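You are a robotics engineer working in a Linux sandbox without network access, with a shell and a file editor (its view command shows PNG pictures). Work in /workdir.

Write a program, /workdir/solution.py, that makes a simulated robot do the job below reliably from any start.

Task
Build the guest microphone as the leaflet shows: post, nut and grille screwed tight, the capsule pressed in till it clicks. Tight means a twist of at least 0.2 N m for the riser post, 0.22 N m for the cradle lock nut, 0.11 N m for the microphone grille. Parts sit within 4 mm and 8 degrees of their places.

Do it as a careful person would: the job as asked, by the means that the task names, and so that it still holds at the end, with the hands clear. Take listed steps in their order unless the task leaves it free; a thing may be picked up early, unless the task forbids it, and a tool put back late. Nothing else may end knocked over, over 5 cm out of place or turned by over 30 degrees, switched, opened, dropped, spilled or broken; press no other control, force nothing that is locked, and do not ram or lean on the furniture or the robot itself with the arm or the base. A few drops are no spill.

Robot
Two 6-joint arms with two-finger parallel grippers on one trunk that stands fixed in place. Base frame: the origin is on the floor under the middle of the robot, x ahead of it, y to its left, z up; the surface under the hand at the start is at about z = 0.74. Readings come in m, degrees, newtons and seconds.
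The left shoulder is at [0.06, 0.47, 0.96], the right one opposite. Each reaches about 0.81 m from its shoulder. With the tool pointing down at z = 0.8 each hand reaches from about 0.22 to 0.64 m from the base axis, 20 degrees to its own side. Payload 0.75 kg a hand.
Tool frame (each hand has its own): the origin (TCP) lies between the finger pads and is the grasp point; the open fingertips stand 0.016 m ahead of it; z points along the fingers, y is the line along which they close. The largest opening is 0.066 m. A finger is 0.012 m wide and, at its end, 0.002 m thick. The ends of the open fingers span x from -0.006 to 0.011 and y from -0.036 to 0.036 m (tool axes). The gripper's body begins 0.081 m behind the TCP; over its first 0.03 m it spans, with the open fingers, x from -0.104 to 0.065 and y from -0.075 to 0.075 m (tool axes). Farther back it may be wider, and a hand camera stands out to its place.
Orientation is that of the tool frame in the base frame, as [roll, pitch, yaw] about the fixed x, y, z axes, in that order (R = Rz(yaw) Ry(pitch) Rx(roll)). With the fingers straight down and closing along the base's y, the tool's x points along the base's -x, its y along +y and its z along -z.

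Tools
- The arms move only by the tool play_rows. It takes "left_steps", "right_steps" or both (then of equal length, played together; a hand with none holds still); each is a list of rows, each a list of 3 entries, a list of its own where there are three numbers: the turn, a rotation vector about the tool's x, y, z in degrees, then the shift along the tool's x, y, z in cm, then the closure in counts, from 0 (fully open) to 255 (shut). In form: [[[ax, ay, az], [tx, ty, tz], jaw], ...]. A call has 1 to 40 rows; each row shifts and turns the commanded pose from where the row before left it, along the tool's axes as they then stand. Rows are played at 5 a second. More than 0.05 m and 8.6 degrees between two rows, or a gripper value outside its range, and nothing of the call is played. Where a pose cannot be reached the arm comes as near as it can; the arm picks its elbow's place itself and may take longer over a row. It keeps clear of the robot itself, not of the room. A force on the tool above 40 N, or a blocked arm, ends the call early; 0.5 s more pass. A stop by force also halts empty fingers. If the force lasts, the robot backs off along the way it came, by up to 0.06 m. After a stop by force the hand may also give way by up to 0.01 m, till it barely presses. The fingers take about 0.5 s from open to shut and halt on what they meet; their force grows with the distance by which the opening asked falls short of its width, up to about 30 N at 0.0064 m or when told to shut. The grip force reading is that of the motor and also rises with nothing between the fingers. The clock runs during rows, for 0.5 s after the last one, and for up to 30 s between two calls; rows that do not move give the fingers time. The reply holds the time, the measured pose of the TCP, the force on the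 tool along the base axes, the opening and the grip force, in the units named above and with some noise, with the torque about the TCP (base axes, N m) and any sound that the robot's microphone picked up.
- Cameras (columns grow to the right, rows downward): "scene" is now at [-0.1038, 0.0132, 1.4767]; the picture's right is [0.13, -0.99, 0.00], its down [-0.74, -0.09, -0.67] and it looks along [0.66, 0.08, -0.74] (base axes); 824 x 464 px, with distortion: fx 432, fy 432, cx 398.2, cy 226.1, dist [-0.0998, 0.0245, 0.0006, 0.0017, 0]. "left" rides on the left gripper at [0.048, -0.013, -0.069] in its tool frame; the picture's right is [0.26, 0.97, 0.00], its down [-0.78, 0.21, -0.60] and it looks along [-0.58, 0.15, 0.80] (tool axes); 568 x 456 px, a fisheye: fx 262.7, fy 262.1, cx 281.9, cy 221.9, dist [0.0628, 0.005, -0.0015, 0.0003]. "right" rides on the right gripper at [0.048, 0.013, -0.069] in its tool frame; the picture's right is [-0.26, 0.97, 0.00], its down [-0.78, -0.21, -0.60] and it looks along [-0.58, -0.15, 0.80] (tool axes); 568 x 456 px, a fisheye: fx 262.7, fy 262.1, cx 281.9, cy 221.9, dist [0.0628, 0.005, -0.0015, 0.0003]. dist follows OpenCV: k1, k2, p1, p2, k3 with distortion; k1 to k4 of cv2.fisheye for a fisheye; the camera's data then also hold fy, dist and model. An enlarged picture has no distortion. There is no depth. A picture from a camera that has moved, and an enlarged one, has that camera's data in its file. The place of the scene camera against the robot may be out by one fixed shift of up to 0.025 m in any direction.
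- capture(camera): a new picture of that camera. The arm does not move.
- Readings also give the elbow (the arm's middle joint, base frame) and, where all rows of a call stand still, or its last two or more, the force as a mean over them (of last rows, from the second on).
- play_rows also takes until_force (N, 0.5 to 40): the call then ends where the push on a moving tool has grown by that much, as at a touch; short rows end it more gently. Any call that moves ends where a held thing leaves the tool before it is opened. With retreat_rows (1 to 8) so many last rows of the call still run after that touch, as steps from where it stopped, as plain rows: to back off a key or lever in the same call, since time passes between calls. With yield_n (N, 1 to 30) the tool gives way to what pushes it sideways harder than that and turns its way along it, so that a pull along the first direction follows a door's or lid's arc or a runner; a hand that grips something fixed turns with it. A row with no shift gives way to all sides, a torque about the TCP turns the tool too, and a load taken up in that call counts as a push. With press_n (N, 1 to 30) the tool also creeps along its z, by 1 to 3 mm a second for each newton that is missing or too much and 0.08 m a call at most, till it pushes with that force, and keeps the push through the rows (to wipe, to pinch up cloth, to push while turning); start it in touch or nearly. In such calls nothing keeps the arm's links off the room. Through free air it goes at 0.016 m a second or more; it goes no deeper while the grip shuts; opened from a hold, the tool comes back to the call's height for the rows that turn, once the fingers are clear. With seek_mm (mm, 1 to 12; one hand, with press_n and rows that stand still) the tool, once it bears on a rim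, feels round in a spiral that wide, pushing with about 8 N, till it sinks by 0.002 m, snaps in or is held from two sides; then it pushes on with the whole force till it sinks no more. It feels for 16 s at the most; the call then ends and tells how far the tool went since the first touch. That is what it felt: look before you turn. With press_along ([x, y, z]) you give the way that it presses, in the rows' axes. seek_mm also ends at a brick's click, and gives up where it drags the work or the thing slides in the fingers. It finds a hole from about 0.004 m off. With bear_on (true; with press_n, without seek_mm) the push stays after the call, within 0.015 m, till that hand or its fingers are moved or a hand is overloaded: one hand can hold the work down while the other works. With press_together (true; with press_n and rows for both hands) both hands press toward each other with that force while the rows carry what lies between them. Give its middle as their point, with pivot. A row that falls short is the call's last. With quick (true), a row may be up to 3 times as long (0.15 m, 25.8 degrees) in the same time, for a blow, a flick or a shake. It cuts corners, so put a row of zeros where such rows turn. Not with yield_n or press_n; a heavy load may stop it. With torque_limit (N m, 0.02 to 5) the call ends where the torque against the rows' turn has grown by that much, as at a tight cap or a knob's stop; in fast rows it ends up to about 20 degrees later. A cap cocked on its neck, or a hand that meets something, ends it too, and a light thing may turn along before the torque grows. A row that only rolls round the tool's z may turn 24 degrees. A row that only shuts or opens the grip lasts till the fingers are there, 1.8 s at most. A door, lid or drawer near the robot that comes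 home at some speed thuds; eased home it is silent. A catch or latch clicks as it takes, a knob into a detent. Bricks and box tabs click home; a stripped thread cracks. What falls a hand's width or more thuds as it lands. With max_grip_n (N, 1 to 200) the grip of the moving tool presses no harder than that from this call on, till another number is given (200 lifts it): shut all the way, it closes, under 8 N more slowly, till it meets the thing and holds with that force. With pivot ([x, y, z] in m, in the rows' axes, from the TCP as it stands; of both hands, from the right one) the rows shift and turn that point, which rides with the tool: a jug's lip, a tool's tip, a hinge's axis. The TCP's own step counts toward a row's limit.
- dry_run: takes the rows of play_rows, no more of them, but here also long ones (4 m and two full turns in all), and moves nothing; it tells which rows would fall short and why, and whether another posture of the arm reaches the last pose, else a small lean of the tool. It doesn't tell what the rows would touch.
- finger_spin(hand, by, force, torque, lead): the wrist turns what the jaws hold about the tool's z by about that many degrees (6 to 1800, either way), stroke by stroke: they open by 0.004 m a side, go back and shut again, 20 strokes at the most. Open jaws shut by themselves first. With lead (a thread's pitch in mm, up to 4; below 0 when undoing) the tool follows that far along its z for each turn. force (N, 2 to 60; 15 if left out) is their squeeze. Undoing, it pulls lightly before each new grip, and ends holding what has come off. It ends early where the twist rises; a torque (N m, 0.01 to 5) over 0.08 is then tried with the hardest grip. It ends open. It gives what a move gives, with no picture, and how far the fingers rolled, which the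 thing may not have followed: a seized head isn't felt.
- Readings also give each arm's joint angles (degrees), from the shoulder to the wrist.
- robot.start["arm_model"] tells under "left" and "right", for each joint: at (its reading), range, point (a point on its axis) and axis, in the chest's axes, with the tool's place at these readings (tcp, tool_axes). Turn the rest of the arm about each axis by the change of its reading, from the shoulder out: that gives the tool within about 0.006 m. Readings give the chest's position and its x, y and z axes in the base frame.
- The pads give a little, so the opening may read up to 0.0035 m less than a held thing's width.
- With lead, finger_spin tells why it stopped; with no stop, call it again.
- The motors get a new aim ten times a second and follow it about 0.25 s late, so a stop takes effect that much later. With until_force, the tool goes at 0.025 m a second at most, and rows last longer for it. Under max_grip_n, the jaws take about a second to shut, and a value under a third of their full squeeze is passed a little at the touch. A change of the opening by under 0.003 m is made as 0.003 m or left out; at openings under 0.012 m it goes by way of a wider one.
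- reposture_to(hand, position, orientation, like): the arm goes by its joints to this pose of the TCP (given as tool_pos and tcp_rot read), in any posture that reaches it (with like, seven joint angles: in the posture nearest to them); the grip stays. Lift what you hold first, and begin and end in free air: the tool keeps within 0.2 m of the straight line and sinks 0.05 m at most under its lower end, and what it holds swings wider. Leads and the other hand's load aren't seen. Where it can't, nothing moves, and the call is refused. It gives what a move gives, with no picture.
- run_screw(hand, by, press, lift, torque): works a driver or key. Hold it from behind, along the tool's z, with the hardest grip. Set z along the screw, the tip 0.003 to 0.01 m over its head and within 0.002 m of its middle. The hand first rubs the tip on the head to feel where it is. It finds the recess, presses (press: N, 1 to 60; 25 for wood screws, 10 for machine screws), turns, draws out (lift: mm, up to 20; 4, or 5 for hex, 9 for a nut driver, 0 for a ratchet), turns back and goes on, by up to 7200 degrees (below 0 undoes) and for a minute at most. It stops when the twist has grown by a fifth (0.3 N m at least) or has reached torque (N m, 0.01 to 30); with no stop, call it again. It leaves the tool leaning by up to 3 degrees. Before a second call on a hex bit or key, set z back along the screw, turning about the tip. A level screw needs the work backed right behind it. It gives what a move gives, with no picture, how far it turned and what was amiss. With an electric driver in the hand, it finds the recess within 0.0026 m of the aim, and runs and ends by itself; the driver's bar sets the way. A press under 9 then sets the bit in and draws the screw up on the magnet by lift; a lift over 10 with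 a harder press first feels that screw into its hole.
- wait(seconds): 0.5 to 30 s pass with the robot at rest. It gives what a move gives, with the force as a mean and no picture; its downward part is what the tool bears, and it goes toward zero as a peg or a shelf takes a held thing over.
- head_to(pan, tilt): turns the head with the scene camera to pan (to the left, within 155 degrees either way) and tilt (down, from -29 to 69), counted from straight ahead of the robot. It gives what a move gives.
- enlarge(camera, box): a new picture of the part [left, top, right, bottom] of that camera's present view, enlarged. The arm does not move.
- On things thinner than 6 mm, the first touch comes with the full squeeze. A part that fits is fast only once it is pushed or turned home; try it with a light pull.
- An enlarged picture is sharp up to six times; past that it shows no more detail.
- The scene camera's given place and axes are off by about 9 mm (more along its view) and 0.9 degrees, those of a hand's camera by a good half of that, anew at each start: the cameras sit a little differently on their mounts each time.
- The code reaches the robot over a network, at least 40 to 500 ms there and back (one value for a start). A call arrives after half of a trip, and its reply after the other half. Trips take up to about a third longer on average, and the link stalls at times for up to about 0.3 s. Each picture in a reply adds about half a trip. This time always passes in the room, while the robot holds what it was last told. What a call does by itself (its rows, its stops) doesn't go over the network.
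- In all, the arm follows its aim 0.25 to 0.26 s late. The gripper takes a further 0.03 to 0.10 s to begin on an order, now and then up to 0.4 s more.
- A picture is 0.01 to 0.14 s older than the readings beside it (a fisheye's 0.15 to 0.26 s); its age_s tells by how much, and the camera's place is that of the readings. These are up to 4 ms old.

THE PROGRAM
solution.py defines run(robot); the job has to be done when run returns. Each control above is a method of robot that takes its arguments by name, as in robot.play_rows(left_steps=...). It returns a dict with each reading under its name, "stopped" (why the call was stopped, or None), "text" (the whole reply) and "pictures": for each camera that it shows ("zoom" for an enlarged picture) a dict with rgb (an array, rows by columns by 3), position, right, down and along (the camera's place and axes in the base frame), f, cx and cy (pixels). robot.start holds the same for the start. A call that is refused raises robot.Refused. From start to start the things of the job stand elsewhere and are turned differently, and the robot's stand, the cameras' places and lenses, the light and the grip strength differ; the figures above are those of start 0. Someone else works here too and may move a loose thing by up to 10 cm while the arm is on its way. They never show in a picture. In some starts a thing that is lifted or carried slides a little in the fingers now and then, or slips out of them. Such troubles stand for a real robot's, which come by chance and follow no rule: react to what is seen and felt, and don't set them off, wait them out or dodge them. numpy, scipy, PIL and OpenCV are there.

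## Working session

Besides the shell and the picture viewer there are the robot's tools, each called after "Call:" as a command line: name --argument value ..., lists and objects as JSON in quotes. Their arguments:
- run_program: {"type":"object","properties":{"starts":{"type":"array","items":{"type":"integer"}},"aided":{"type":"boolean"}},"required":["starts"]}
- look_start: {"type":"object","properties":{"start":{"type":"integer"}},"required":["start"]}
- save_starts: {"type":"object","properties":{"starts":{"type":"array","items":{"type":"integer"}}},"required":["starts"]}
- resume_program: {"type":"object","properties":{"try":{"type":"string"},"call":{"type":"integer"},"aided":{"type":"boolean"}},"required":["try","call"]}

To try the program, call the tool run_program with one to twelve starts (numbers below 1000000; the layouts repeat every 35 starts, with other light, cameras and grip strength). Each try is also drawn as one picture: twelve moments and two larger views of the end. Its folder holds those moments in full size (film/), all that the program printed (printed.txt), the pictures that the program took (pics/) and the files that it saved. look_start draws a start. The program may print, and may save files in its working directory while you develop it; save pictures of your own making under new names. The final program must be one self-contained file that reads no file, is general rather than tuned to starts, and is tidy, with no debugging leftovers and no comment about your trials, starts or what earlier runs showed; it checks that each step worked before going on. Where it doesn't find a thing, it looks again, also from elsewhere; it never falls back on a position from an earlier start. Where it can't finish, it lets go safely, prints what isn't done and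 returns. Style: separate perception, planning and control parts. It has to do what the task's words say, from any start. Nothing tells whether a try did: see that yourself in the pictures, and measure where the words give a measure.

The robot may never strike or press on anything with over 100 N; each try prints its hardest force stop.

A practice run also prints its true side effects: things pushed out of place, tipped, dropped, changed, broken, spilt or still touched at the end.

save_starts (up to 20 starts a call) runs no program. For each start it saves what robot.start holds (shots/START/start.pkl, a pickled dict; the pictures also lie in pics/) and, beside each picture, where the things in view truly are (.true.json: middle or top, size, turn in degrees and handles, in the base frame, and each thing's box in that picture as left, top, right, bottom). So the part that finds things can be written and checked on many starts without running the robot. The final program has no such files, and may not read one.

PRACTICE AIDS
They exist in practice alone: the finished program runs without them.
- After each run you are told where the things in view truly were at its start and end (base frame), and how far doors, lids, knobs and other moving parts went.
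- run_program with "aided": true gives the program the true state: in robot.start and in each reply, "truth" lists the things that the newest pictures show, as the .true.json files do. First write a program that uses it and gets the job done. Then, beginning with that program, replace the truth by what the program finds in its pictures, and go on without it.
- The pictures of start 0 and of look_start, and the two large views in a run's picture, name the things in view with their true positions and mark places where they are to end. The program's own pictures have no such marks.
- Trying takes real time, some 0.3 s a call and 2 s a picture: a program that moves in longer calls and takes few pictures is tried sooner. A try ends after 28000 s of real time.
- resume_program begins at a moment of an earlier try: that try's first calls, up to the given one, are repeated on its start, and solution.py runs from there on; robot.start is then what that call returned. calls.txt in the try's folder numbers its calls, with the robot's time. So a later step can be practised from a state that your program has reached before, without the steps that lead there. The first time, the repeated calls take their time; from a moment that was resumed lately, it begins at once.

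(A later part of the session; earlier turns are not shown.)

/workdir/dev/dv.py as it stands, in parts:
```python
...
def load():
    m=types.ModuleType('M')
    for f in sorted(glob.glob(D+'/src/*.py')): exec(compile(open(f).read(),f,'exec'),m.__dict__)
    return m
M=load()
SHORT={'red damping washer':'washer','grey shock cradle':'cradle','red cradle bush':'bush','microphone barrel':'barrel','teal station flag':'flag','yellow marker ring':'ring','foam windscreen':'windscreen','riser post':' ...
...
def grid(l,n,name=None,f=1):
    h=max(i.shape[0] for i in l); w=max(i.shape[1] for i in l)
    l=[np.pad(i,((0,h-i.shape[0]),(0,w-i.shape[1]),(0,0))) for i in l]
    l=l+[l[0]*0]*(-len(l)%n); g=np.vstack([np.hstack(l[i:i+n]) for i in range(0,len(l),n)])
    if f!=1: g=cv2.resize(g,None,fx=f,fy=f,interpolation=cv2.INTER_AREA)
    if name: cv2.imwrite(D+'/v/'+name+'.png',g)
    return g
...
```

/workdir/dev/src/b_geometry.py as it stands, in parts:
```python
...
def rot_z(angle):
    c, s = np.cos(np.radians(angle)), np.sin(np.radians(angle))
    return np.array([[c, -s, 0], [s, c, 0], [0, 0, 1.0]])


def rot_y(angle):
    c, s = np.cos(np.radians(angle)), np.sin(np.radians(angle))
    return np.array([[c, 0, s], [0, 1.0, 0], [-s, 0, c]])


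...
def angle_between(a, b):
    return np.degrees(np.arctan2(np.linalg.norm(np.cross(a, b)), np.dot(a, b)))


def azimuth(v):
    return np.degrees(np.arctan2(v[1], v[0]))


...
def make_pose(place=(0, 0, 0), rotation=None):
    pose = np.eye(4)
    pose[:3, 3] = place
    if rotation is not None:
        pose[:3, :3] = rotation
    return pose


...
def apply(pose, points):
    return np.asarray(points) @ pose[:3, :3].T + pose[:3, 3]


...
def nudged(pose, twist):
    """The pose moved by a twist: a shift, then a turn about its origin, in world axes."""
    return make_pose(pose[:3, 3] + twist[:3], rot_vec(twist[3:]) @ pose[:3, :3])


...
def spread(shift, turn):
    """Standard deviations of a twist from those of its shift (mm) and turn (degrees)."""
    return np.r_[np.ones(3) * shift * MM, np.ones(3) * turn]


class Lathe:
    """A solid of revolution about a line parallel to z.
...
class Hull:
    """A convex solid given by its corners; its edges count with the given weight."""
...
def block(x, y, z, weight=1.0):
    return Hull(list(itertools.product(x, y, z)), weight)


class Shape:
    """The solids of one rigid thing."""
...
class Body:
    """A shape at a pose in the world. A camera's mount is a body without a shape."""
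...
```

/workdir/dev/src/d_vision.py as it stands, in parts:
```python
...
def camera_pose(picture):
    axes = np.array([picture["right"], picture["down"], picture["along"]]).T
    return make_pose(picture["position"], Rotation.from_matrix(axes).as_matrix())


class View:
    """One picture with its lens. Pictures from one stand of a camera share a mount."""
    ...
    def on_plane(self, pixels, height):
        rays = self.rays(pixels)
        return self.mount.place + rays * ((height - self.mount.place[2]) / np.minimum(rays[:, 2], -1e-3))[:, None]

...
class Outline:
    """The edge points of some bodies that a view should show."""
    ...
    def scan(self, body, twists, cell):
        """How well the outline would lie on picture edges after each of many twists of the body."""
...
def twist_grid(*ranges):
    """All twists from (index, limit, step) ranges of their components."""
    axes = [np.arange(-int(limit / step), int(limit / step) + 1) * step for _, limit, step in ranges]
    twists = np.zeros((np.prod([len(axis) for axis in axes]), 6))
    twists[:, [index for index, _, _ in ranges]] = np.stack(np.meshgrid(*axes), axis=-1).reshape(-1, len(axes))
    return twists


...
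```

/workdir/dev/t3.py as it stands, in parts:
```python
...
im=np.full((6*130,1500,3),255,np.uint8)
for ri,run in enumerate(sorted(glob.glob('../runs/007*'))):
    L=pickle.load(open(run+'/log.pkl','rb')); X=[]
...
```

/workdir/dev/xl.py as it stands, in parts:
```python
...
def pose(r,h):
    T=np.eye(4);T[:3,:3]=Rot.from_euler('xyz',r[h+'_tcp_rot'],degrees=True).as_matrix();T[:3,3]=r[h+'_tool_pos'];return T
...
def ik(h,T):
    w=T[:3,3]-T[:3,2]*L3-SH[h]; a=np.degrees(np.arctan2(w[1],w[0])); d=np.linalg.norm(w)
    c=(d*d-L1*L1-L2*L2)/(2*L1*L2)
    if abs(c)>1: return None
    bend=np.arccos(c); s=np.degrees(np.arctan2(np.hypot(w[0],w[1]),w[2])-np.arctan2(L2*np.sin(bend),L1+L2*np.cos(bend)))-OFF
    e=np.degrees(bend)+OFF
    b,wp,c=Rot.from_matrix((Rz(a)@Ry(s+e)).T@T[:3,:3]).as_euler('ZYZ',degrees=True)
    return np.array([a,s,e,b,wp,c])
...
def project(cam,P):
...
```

View /workdir/dev/v/a.png

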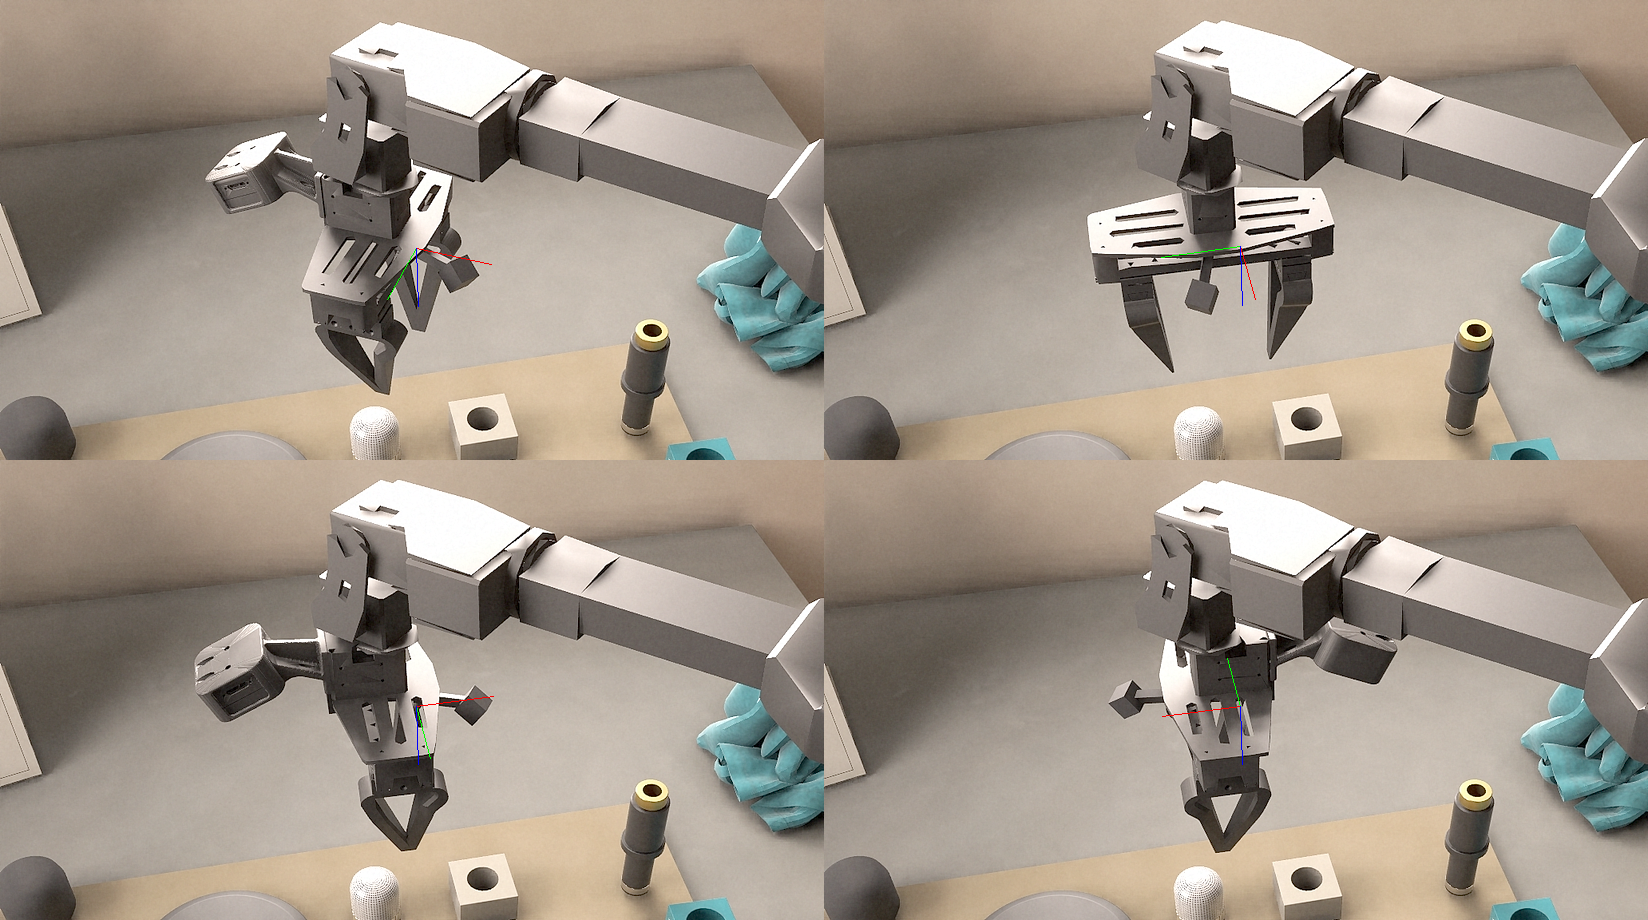

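View /workdir/dev/v/b.png

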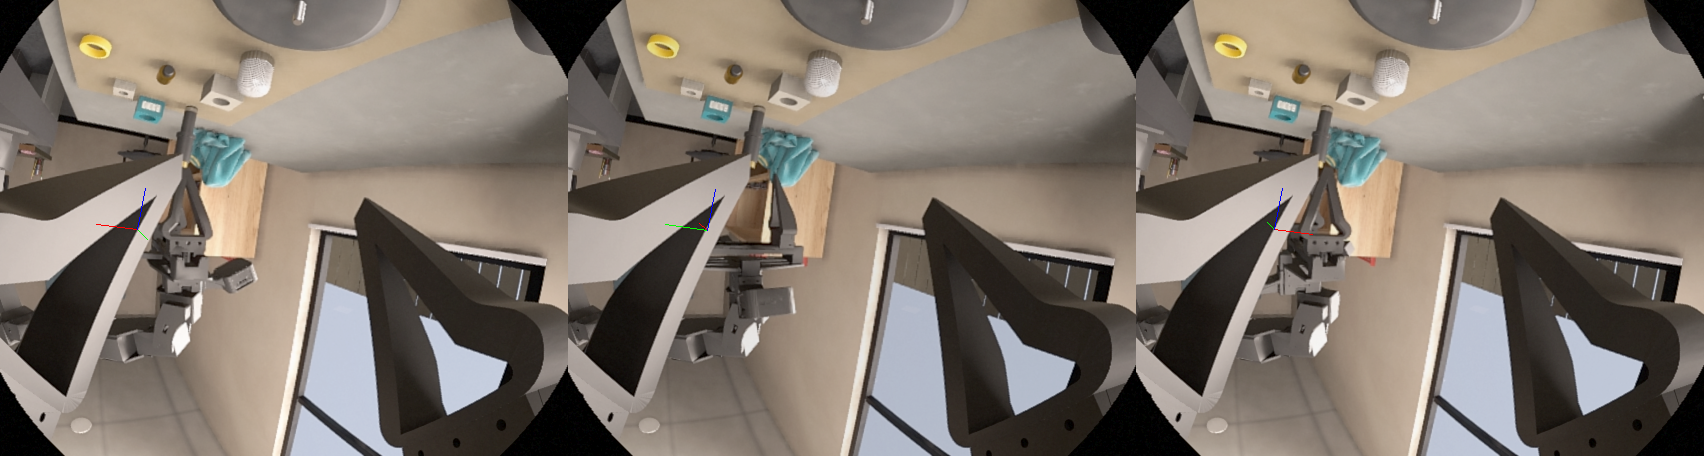

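```bash
cd /workdir/dev; export OPENBLAS_NUM_THREADS=1; cat > src/c_models.py <<'E'


# =============================================================================
# Models: the parts, the work place and the robot
# =============================================================================

BOARD_Z, TABLE_Z = 0.75, 0.74


def tube(bore, radius, height, chamfer, at=(0, 0)):
    return Lathe([(bore, height / 2, 0), (bore, 0, 1), (radius - chamfer, 0, 0), (radius, chamfer, 0),
                  (radius, height - chamfer, 0), (radius - chamfer, height, 0), (bore, height, 1),
                  (bore, height / 2, 0)], at)


def bored_block(half, height, bore):
    return (block((-half, half), (-half, half), (0, height)),
            Lathe([(bore + 1, height, 0), (bore, height, 1), (bore, height - 5, 0)]))


SHAPES = {
    "board": Shape(block((-160, 160), (-400, 400), (-10, 0))),
    "foot": Shape(Lathe([(0, 0, 0), (72.5, 0, 0), (74.9, 2.5, 0), (74.9, 14.3, 0), (63.8, 21.1, 0.5), (3.8, 21.1, 1),
                         (3.8, 42.8, 0), (2.6, 44, 0), (0, 44, 0)])),
    "post socket": Shape(*bored_block(20.9, 16, 12)),
    "barrel socket": Shape(*bored_block(24.9, 30, 13.3)),
    "capsule socket": Shape(*bored_block(17.9, 16, 8.2)),
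    "washer": Shape(tube(4.25, 16.85, 9, 0.5)),
    "post": Shape(Lathe([(0, 10, 0), (4.3, 10, 0), (4.3, 0, 1), (10.4, 0, 0), (11, 0.6, 0), (11, 55.4, 0),
                         (10.4, 56, 0), (3.7, 56, 1), (3.7, 80.2, 0), (2.9, 81, 0), (0, 81, 0)])),
    "cradle": Shape(tube(4.15, 11.85, 11, 0.3), tube(16.95, 22.4, 18, 0.3, (56, 0)),
                    Lathe([(0, 0, 0), (20, 0, 0), (20, 8.9, 1), (0, 8.9, 0)], (-50, 0)),
                    block((8, 37), (-6.8, 6.8), (0, 8.9)), block((-35, -8), (-6.8, 6.8), (0, 8.9))),
    "nut": Shape(Lathe([(4, 6, 0), (4, 0, 1), (7.5, 0, 0), (7.5, 4.5, 0), (12.7, 4.5, 0), (12.7, 13, 1), (4, 13, 1),
                        (4, 6, 0)])),
    "bush": Shape(Lathe([(12.8, 12, 0), (12.8, 0, 1), (14.8, 0, 0), (15.4, 0.6, 0), (15.4, 16, 0), (20.8, 16, 0),
                         (21.4, 16.6, 0), (21.4, 24.4, 0), (20.8, 25, 0), (12.8, 25, 1), (12.8, 12, 0)])),
    "barrel": Shape(Lathe([(0, 0, 0), (11.1, 0, 0), (12.2, 1.1, 0), (12.2, 54, 0), (17.3, 54, 0), (18.35, 55, 0),
                           (18.35, 61, 0), (17.3, 62, 0), (15.85, 62, 0), (15.85, 107.2, 0), (14.7, 108.3, 0),
                           (12.8, 108.3, 1), (12.8, 118, 1), (7.4, 118, 1), (7.4, 108, 0), (0, 108, 0)])),
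    "flag": Shape(*bored_block(24.9, 32, 16.6)),
    "ring": Shape(tube(16.35, 19.9, 11, 0.4)),
    "capsule": Shape(Lathe([(0, 0, 0), (6.7, 0, 0), (7.3, 0.6, 0), (7.3, 8.8, 0), (11.4, 8.8, 1), (11.4, 27.7, 0),
                            (10.1, 29, 0), (0, 29, 0)])),
    "grille": Shape(Lathe([(0, 8, 0), (13, 8, 0), (13, 0, 1), (20.7, 0, 0), (20.7, 11.3, 0), (20.5, 11.5, 0),
                           (20.5, 36, 0), (19, 41, 0), (14, 45.7, 0), (0, 47.3, 0)])),
    "windscreen": Shape(Lathe([(0, 30, 0), (21, 30, 0), (21, 0, 1), (26, 0, 0), (28.9, 2.9, 0), (28.9, 34.3, 0),
                               (26, 43, 0), (19, 48.4, 0), (0, 51.6, 0)])),
}

# What is fixed to the board, and where it stands from the middle of the board's top (mm).
FIXTURES = {"board": (0, 0), "foot": (40, 0), "post socket": (70, 220), "barrel socket": (70, -220),
            "capsule socket": (-70, -330)}

# The hand frame has the tool's axes, with x = 0 in the middle of the fingertips.
HAND_IN_TOOL = np.array([3.1 * MM, 0, 0.7 * MM, 0, 0.3, 0])
FULL_GAP = 0.066


class Fingertip(Hull):
    """The wedge of a finger. Only the edges that start at its tip are real."""

    def __init__(self, corners):
        super().__init__(corners)
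        real = (self.ends[:, :, 2] > 0).any(axis=1)
        self.ends, self.sides = self.ends[real], self.sides[real]


def finger(side):
    wedge = [(5, 0.1, 15.5), (5, 1, 15.5), (-5, 0.1, 15), (-5, 1, 15), (16, 5.8, -40), (16, 24.9, -38),
             (-29.1, 6.7, -56), (-25, 24, -38)]
    root = [(x, y, z) for y in (8.5, 25)
            for x, z in ((14, -39), (22, -46), (25.5, -57), (22, -82), (-33, -82), (-33, -56))]
    return Shape(Fingertip(np.array(wedge) * [1, side, 1]), Hull(np.array(root) * [1, side, 1], 0))


FINGERS = {side: finger(side) for side in (1, -1)}


def palm(side):
    """The rail, the motor, the camera on its stalk and the housing opposite it."""
    rail = [(x, y * flip, z) for x, y in ((-32, 77), (20, 77), (30, 15)) for flip in (1, -1) for z in (-82, -106)]
    housing = [(x, y, z) for y in (-24, 24) for x, z in ((-30, -104), (-72, -98), (-112, -114), (-100, -146), (-30, -146))]
    return Shape(Hull(rail, 0), block((-32, 24), (-22, 22), (-225, -106), 0), Hull(housing, 0),
                 block((28, 66), (-13 * side - 16, -13 * side + 16), (-95, -62), 0))


SIDES = {"left": 1, "right": -1}
PALMS = {hand: palm(side) for hand, side in SIDES.items()}
FOREARM = Shape(block((-45, 35), (-32, 32), (-110, 30), 0), block((-22, 22), (-22, 22), (-330, -110), 0))

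UPPER_ARM, FOREARM_LENGTH, HAND_LENGTH = np.hypot(0.3, 0.06), 0.3, 0.1997
ELBOW_OFFSET = np.degrees(np.arctan2(0.06, 0.3))
JOINT_LOW = np.array([-170, -100, 20, -165, 13, -165.0])
JOINT_HIGH = np.array([170, 68, 165, 165, 103, 165.0])


def shoulder(hand):
    return np.array([0.06, 0.47 * SIDES[hand], 0.96])


def links(hand, joints):
    """The poses of the forearm (at the wrist) and of the tool for the six joint angles."""
    waist, lift, elbow, roll, pitch, spin = joints
    forearm = rot_z(waist) @ rot_y(lift + elbow)
    wrist = shoulder(hand) + rot_z(waist) @ rot_y(lift + ELBOW_OFFSET)[:, 2] * UPPER_ARM + forearm[:, 2] * FOREARM_LENGTH
    forearm = forearm @ rot_z(roll)
    tool = forearm @ rot_y(pitch) @ rot_z(spin)
    return make_pose(wrist, forearm), make_pose(wrist + tool[:, 2] * HAND_LENGTH, tool)


def tool_pose(hand, joints):
    return links(hand, joints)[1]


def tool_joints(hand, pose):
    """The joint angles for a tool pose. Out of reach, the elbow comes out straight."""
    wrist = pose[:3, 3] - pose[:3, 2] * HAND_LENGTH - shoulder(hand)
    cosine = (wrist @ wrist - UPPER_ARM ** 2 - FOREARM_LENGTH ** 2) / (2 * UPPER_ARM * FOREARM_LENGTH)
    bend = np.arccos(min(max(cosine, -1), 1))
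    lift = np.degrees(np.arctan2(np.hypot(wrist[0], wrist[1]), wrist[2]) - np.arctan2(
        FOREARM_LENGTH * np.sin(bend), UPPER_ARM + FOREARM_LENGTH * np.cos(bend))) - ELBOW_OFFSET
    waist, elbow = azimuth(wrist), np.degrees(bend) + ELBOW_OFFSET
    rest = (rot_z(waist) @ rot_y(lift + elbow)).T @ pose[:3, :3]
    return np.array([waist, lift, elbow, azimuth(rest[:, 2]), angle_between(rest[:, 2], UP),
                     azimuth([-rest[2, 0], rest[2, 1]])])


def joint_margin(joints):
    return np.minimum(joints - JOINT_LOW, JOINT_HIGH - joints).min()


def leaning(place, heading, lean, roll=0.0):
    """A hand pose whose fingers lean from straight down toward a heading."""
    return make_pose(place, rot_z(heading) @ rot_y(180 - lean) @ rot_z(roll))
E
cat > t4.py <<'E'
from dv import *
import xl,itertools
L=pickle.load(open('../runs/008_start2/log.pkl','rb')); ims=[]
def wire(im,v,b,col):
    for s in b.shape.solids:
        for e in s.ends:
            u=v.project(M.apply(b.pose,e)).round().astype(int); cv2.line(im,tuple(map(int,u[0])),tuple(map(int,u[1])),col,1,cv2.LINE_AA)
for e in L:
    r=e['r']
    if 'left_tool_pos' in r: last=r
    if e['tag']=='hand' and e['k']['camera']=='scene':
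        p=list(r['pictures'].values())[0]; im=p['rgb'][:,:,::-1].copy(); im=(255*(im/255.)**.7).astype(np.uint8)
        T=xl.pose(last,'right'); v=M.View(p,M.Body('m',None,M.camera_pose(p)))
        q=M.tool_joints('right',T); print(q.round(1),xl.ik('right',T).round(1),abs(M.tool_pose('right',q)-T).max())
        F=[M.Body('f',M.FINGERS[k],T@M.make_pose([0,k*.033,0])) for k in (1,-1)]
        tw=M.twist_grid((0,.04,.002),(1,.04,.002),(3,4,1),(4,4,1)); tw[:,3:]=0
        sc=M.Outline(v,F,[],5).scan(v.mount,tw,2); v.mount.pose=M.nudged(v.mount.pose,tw[sc.argmax()])
        M.fit([v],F,[],{v.mount:M.spread(20,3)},.004)
        for b in F: wire(im,v,b,(0,255,0))
        wire(im,v,M.Body('p',M.PALMS['right'],T),(0,0,255)); wire(im,v,M.Body('p',M.FOREARM,M.links('right',q)[0]),(255,0,0))
        ims.append(im)
grid(ims[:4],2,'a')
E
python t4.py
```

```text
[ 45.9  33.9  61.1   0.3  85.1 -14. ] [ 45.9  33.9  61.1   0.3  85.1 -14. ] 3.3306690738754696e-16
[45.8 33.8 61.   0.2 85.1 45.5] [45.8 33.8 61.   0.2 85.1 45.5] 2.220446049250313e-16
[ 45.7  33.9  60.9   0.4  85.1 -44.2] [ 45.7  33.9  60.9   0.4  85.1 -44.2] 2.220446049250313e-16
[ 45.7  34.1  60.7   0.4  85.3 135.5] [ 45.7  34.1  60.7   0.4  85.3 135.5] 3.3306690738754696e-16
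[ 43.3  16.6  98.   34.6  28.1 -47. ] [ 43.3  16.6  98.   34.6  28.1 -47. ] 2.220446049250313e-16
```

View /workdir/dev/v/a.png

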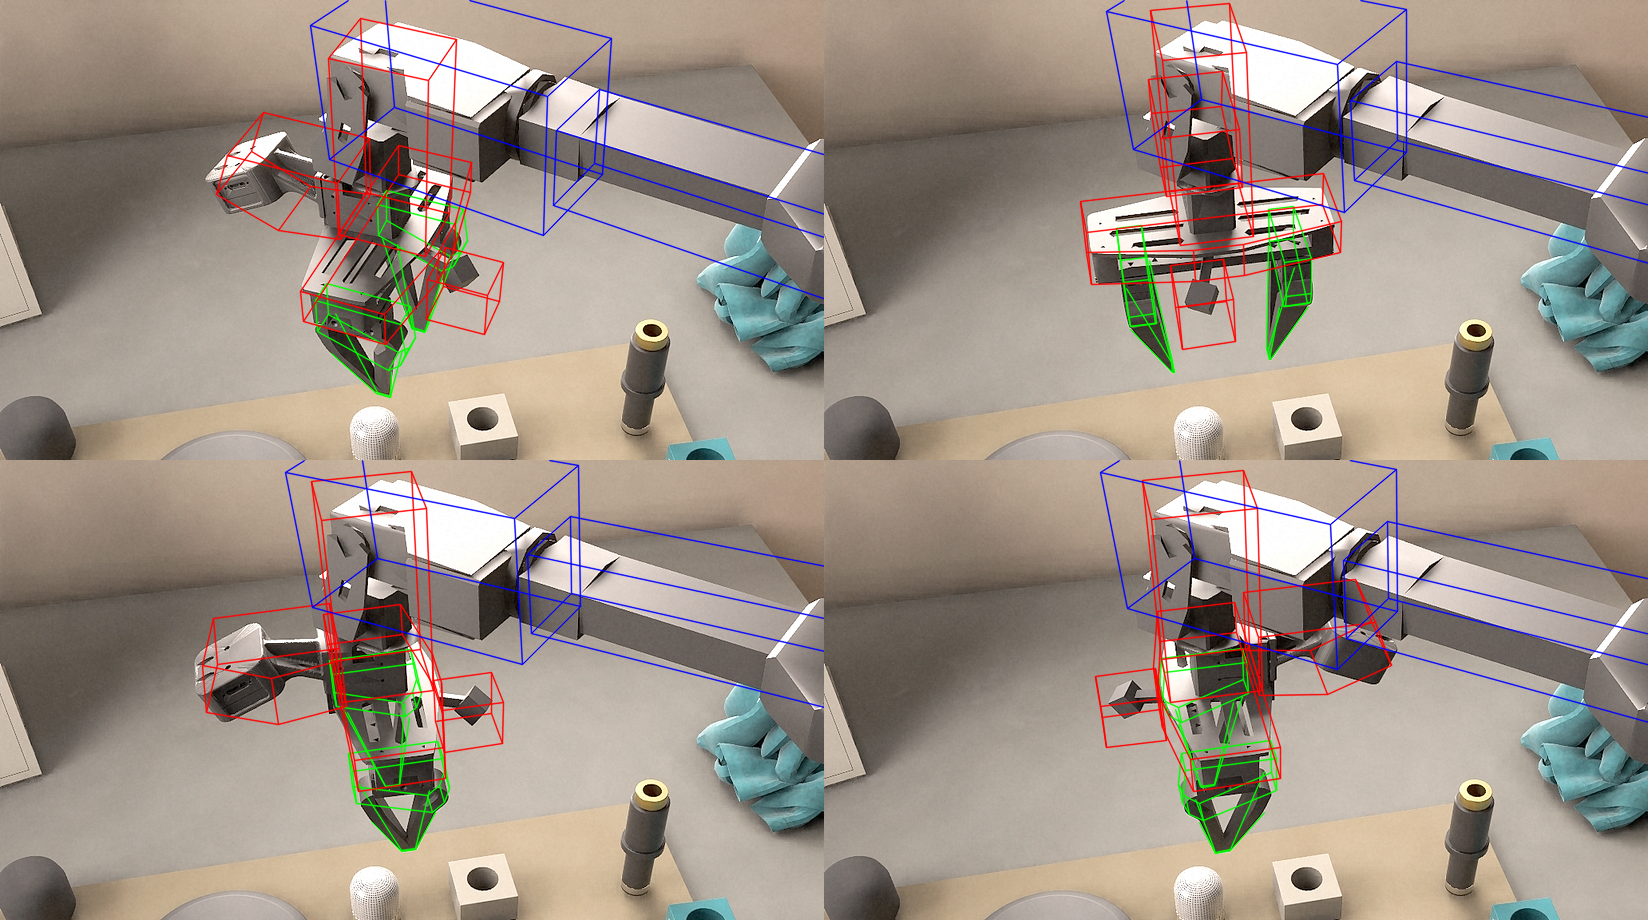

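```bash
cd /workdir/dev; export OPENBLAS_NUM_THREADS=1; python -c "import matplotlib" ; cat > t5.py <<'E'
from dv import *
import xl
im=np.full((6*150,12*130,3),255,np.uint8)
for ri,run in enumerate(sorted(glob.glob('../runs/007*'))):
    L=pickle.load(open(run+'/log.pkl','rb')); X=[]
    for e in L:
        h=list(e['k'])[0].split('_')[0]
        if e['tag']: X.append(np.r_[xl.ik(h,e['cmd'][h]),xl.ik(h,xl.pose(e['r'],h))])
    X=np.array(X).reshape(6,-1,12)
    for k in range(6):
        for j in range(6):
            c,q=X[k,:,j],X[k,:,6+j]; s=120/np.ptp(c); x0=(ri*6+k)*130+5; y0=j*150+135
            P=np.c_[x0+(c-c.min())*s,y0-(q-q.min())*s]
            cv2.polylines(im,[(P*8).astype(np.int32)],0,(180,180,180),1,cv2.LINE_AA,3)
            for i,p in enumerate(P): cv2.circle(im,tuple(map(int,p)),2,(0,160,0) if i<4 else (255,0,0) if i<13 else (0,0,255) if i<25 else (0,0,0),-1)
            cv2.putText(im,f'{np.ptp(c):.1f} {(c-q).mean():.2f}',(x0,j*150+14),0,.4,(0,0,0))
cv2.imwrite('v/a.png',im)
E
python t5.py
```

```text
Traceback (most recent call last):
  File "<string>", line 1, in <module>
    import matplotlib
ModuleNotFoundError: No module named 'matplotlib'
```

View /workdir/dev/v/a.png

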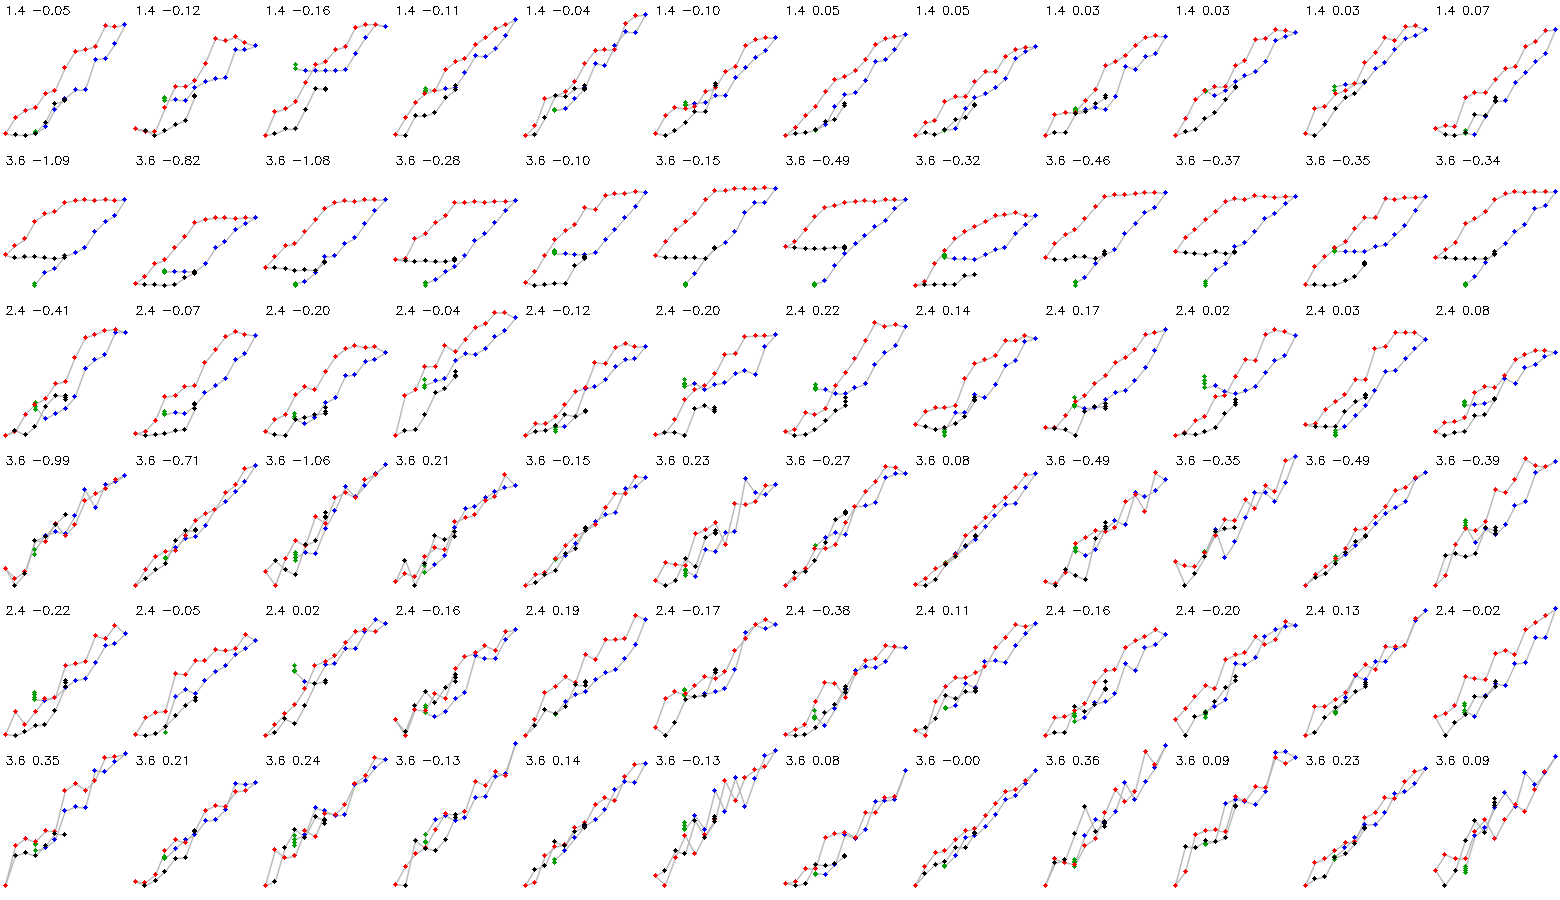

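```bash
cd /workdir/dev; export OPENBLAS_NUM_THREADS=1; cat > t4.py <<'E'
from dv import *
# overview of all start pictures: where are the robot's plate, the leaflet and clutter?
s=pickle.load(open('../shots/0/start.pkl','rb')); p=s['pictures']['scene']; v=M.View(p,M.Body('m',None,M.camera_pose(p)))
for z in (.80,.833,.87): print(z,v.on_plane(np.array([[100,329],[300,374],[620,450]]),z).round(3).tolist())
print('table',v.on_plane(np.array([[103,309],[803,393],[643,130],[225,105]]),.74).round(3).tolist())
ims=[]
for k in (3,5,8,11,14,16):
    s=pickle.load(open(f'../shots/{k}/start.pkl','rb')); ims.append(s['pictures']['scene']['rgb'][:,:,::-1].copy())
grid(ims,2,'a')
import json
for k in range(20):
    T={t['name']:t for c in ['scene'] for t in json.load(open(f'../shots/{k}/pics/000_{c}.true.json'))['things']}
    print(k,T['beige parts board']['centre'][:2],[(n,t['centre'],t['size']) for n,t in T.items() if n not in SHORT])
E
python t4.py
```

```text
0.8 [[0.182, 0.595, 0.8], [0.157, 0.207, 0.8], [0.097, -0.293, 0.8]]
0.833 [[0.168, 0.566, 0.833], [0.144, 0.198, 0.833], [0.088, -0.278, 0.833]]
0.87 [[0.152, 0.534, 0.87], [0.13, 0.187, 0.87], [0.077, -0.261, 0.87]]
table [[0.25, 0.666, 0.74], [0.242, -0.681, 0.74], [1.028, -0.581, 0.74], [0.994, 0.706, 0.74]]
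0 [0.465, 0.035] []
1 [0.465, -0.015] []
2 [0.415, 0.035] []
3 [0.465, 0.085] []
4 [0.415, 0.035] [('microphone leaflet', [0.741, 0.432, 0.873], [0.42, 0.193, 0.265])]
5 [0.465, -0.015] []
6 [0.465, -0.015] []
7 [0.415, -0.015] []
8 [0.465, -0.015] [('microphone leaflet', [0.79, 0.383, 0.873], [0.42, 0.193, 0.265])]
9 [0.465, 0.035] []
10 [0.465, -0.015] []
11 [0.415, 0.035] []
12 [0.515, 0.035] []
13 [0.465, -0.015] []
14 [0.515, 0.035] []
15 [0.515, 0.085] []
16 [0.465, -0.015] []
17 [0.465, -0.015] []
18 [0.465, 0.035] [('microphone leaflet', [0.787, 0.368, 0.873], [0.42, 0.193, 0.265])]
19 [0.465, -0.015] []
```

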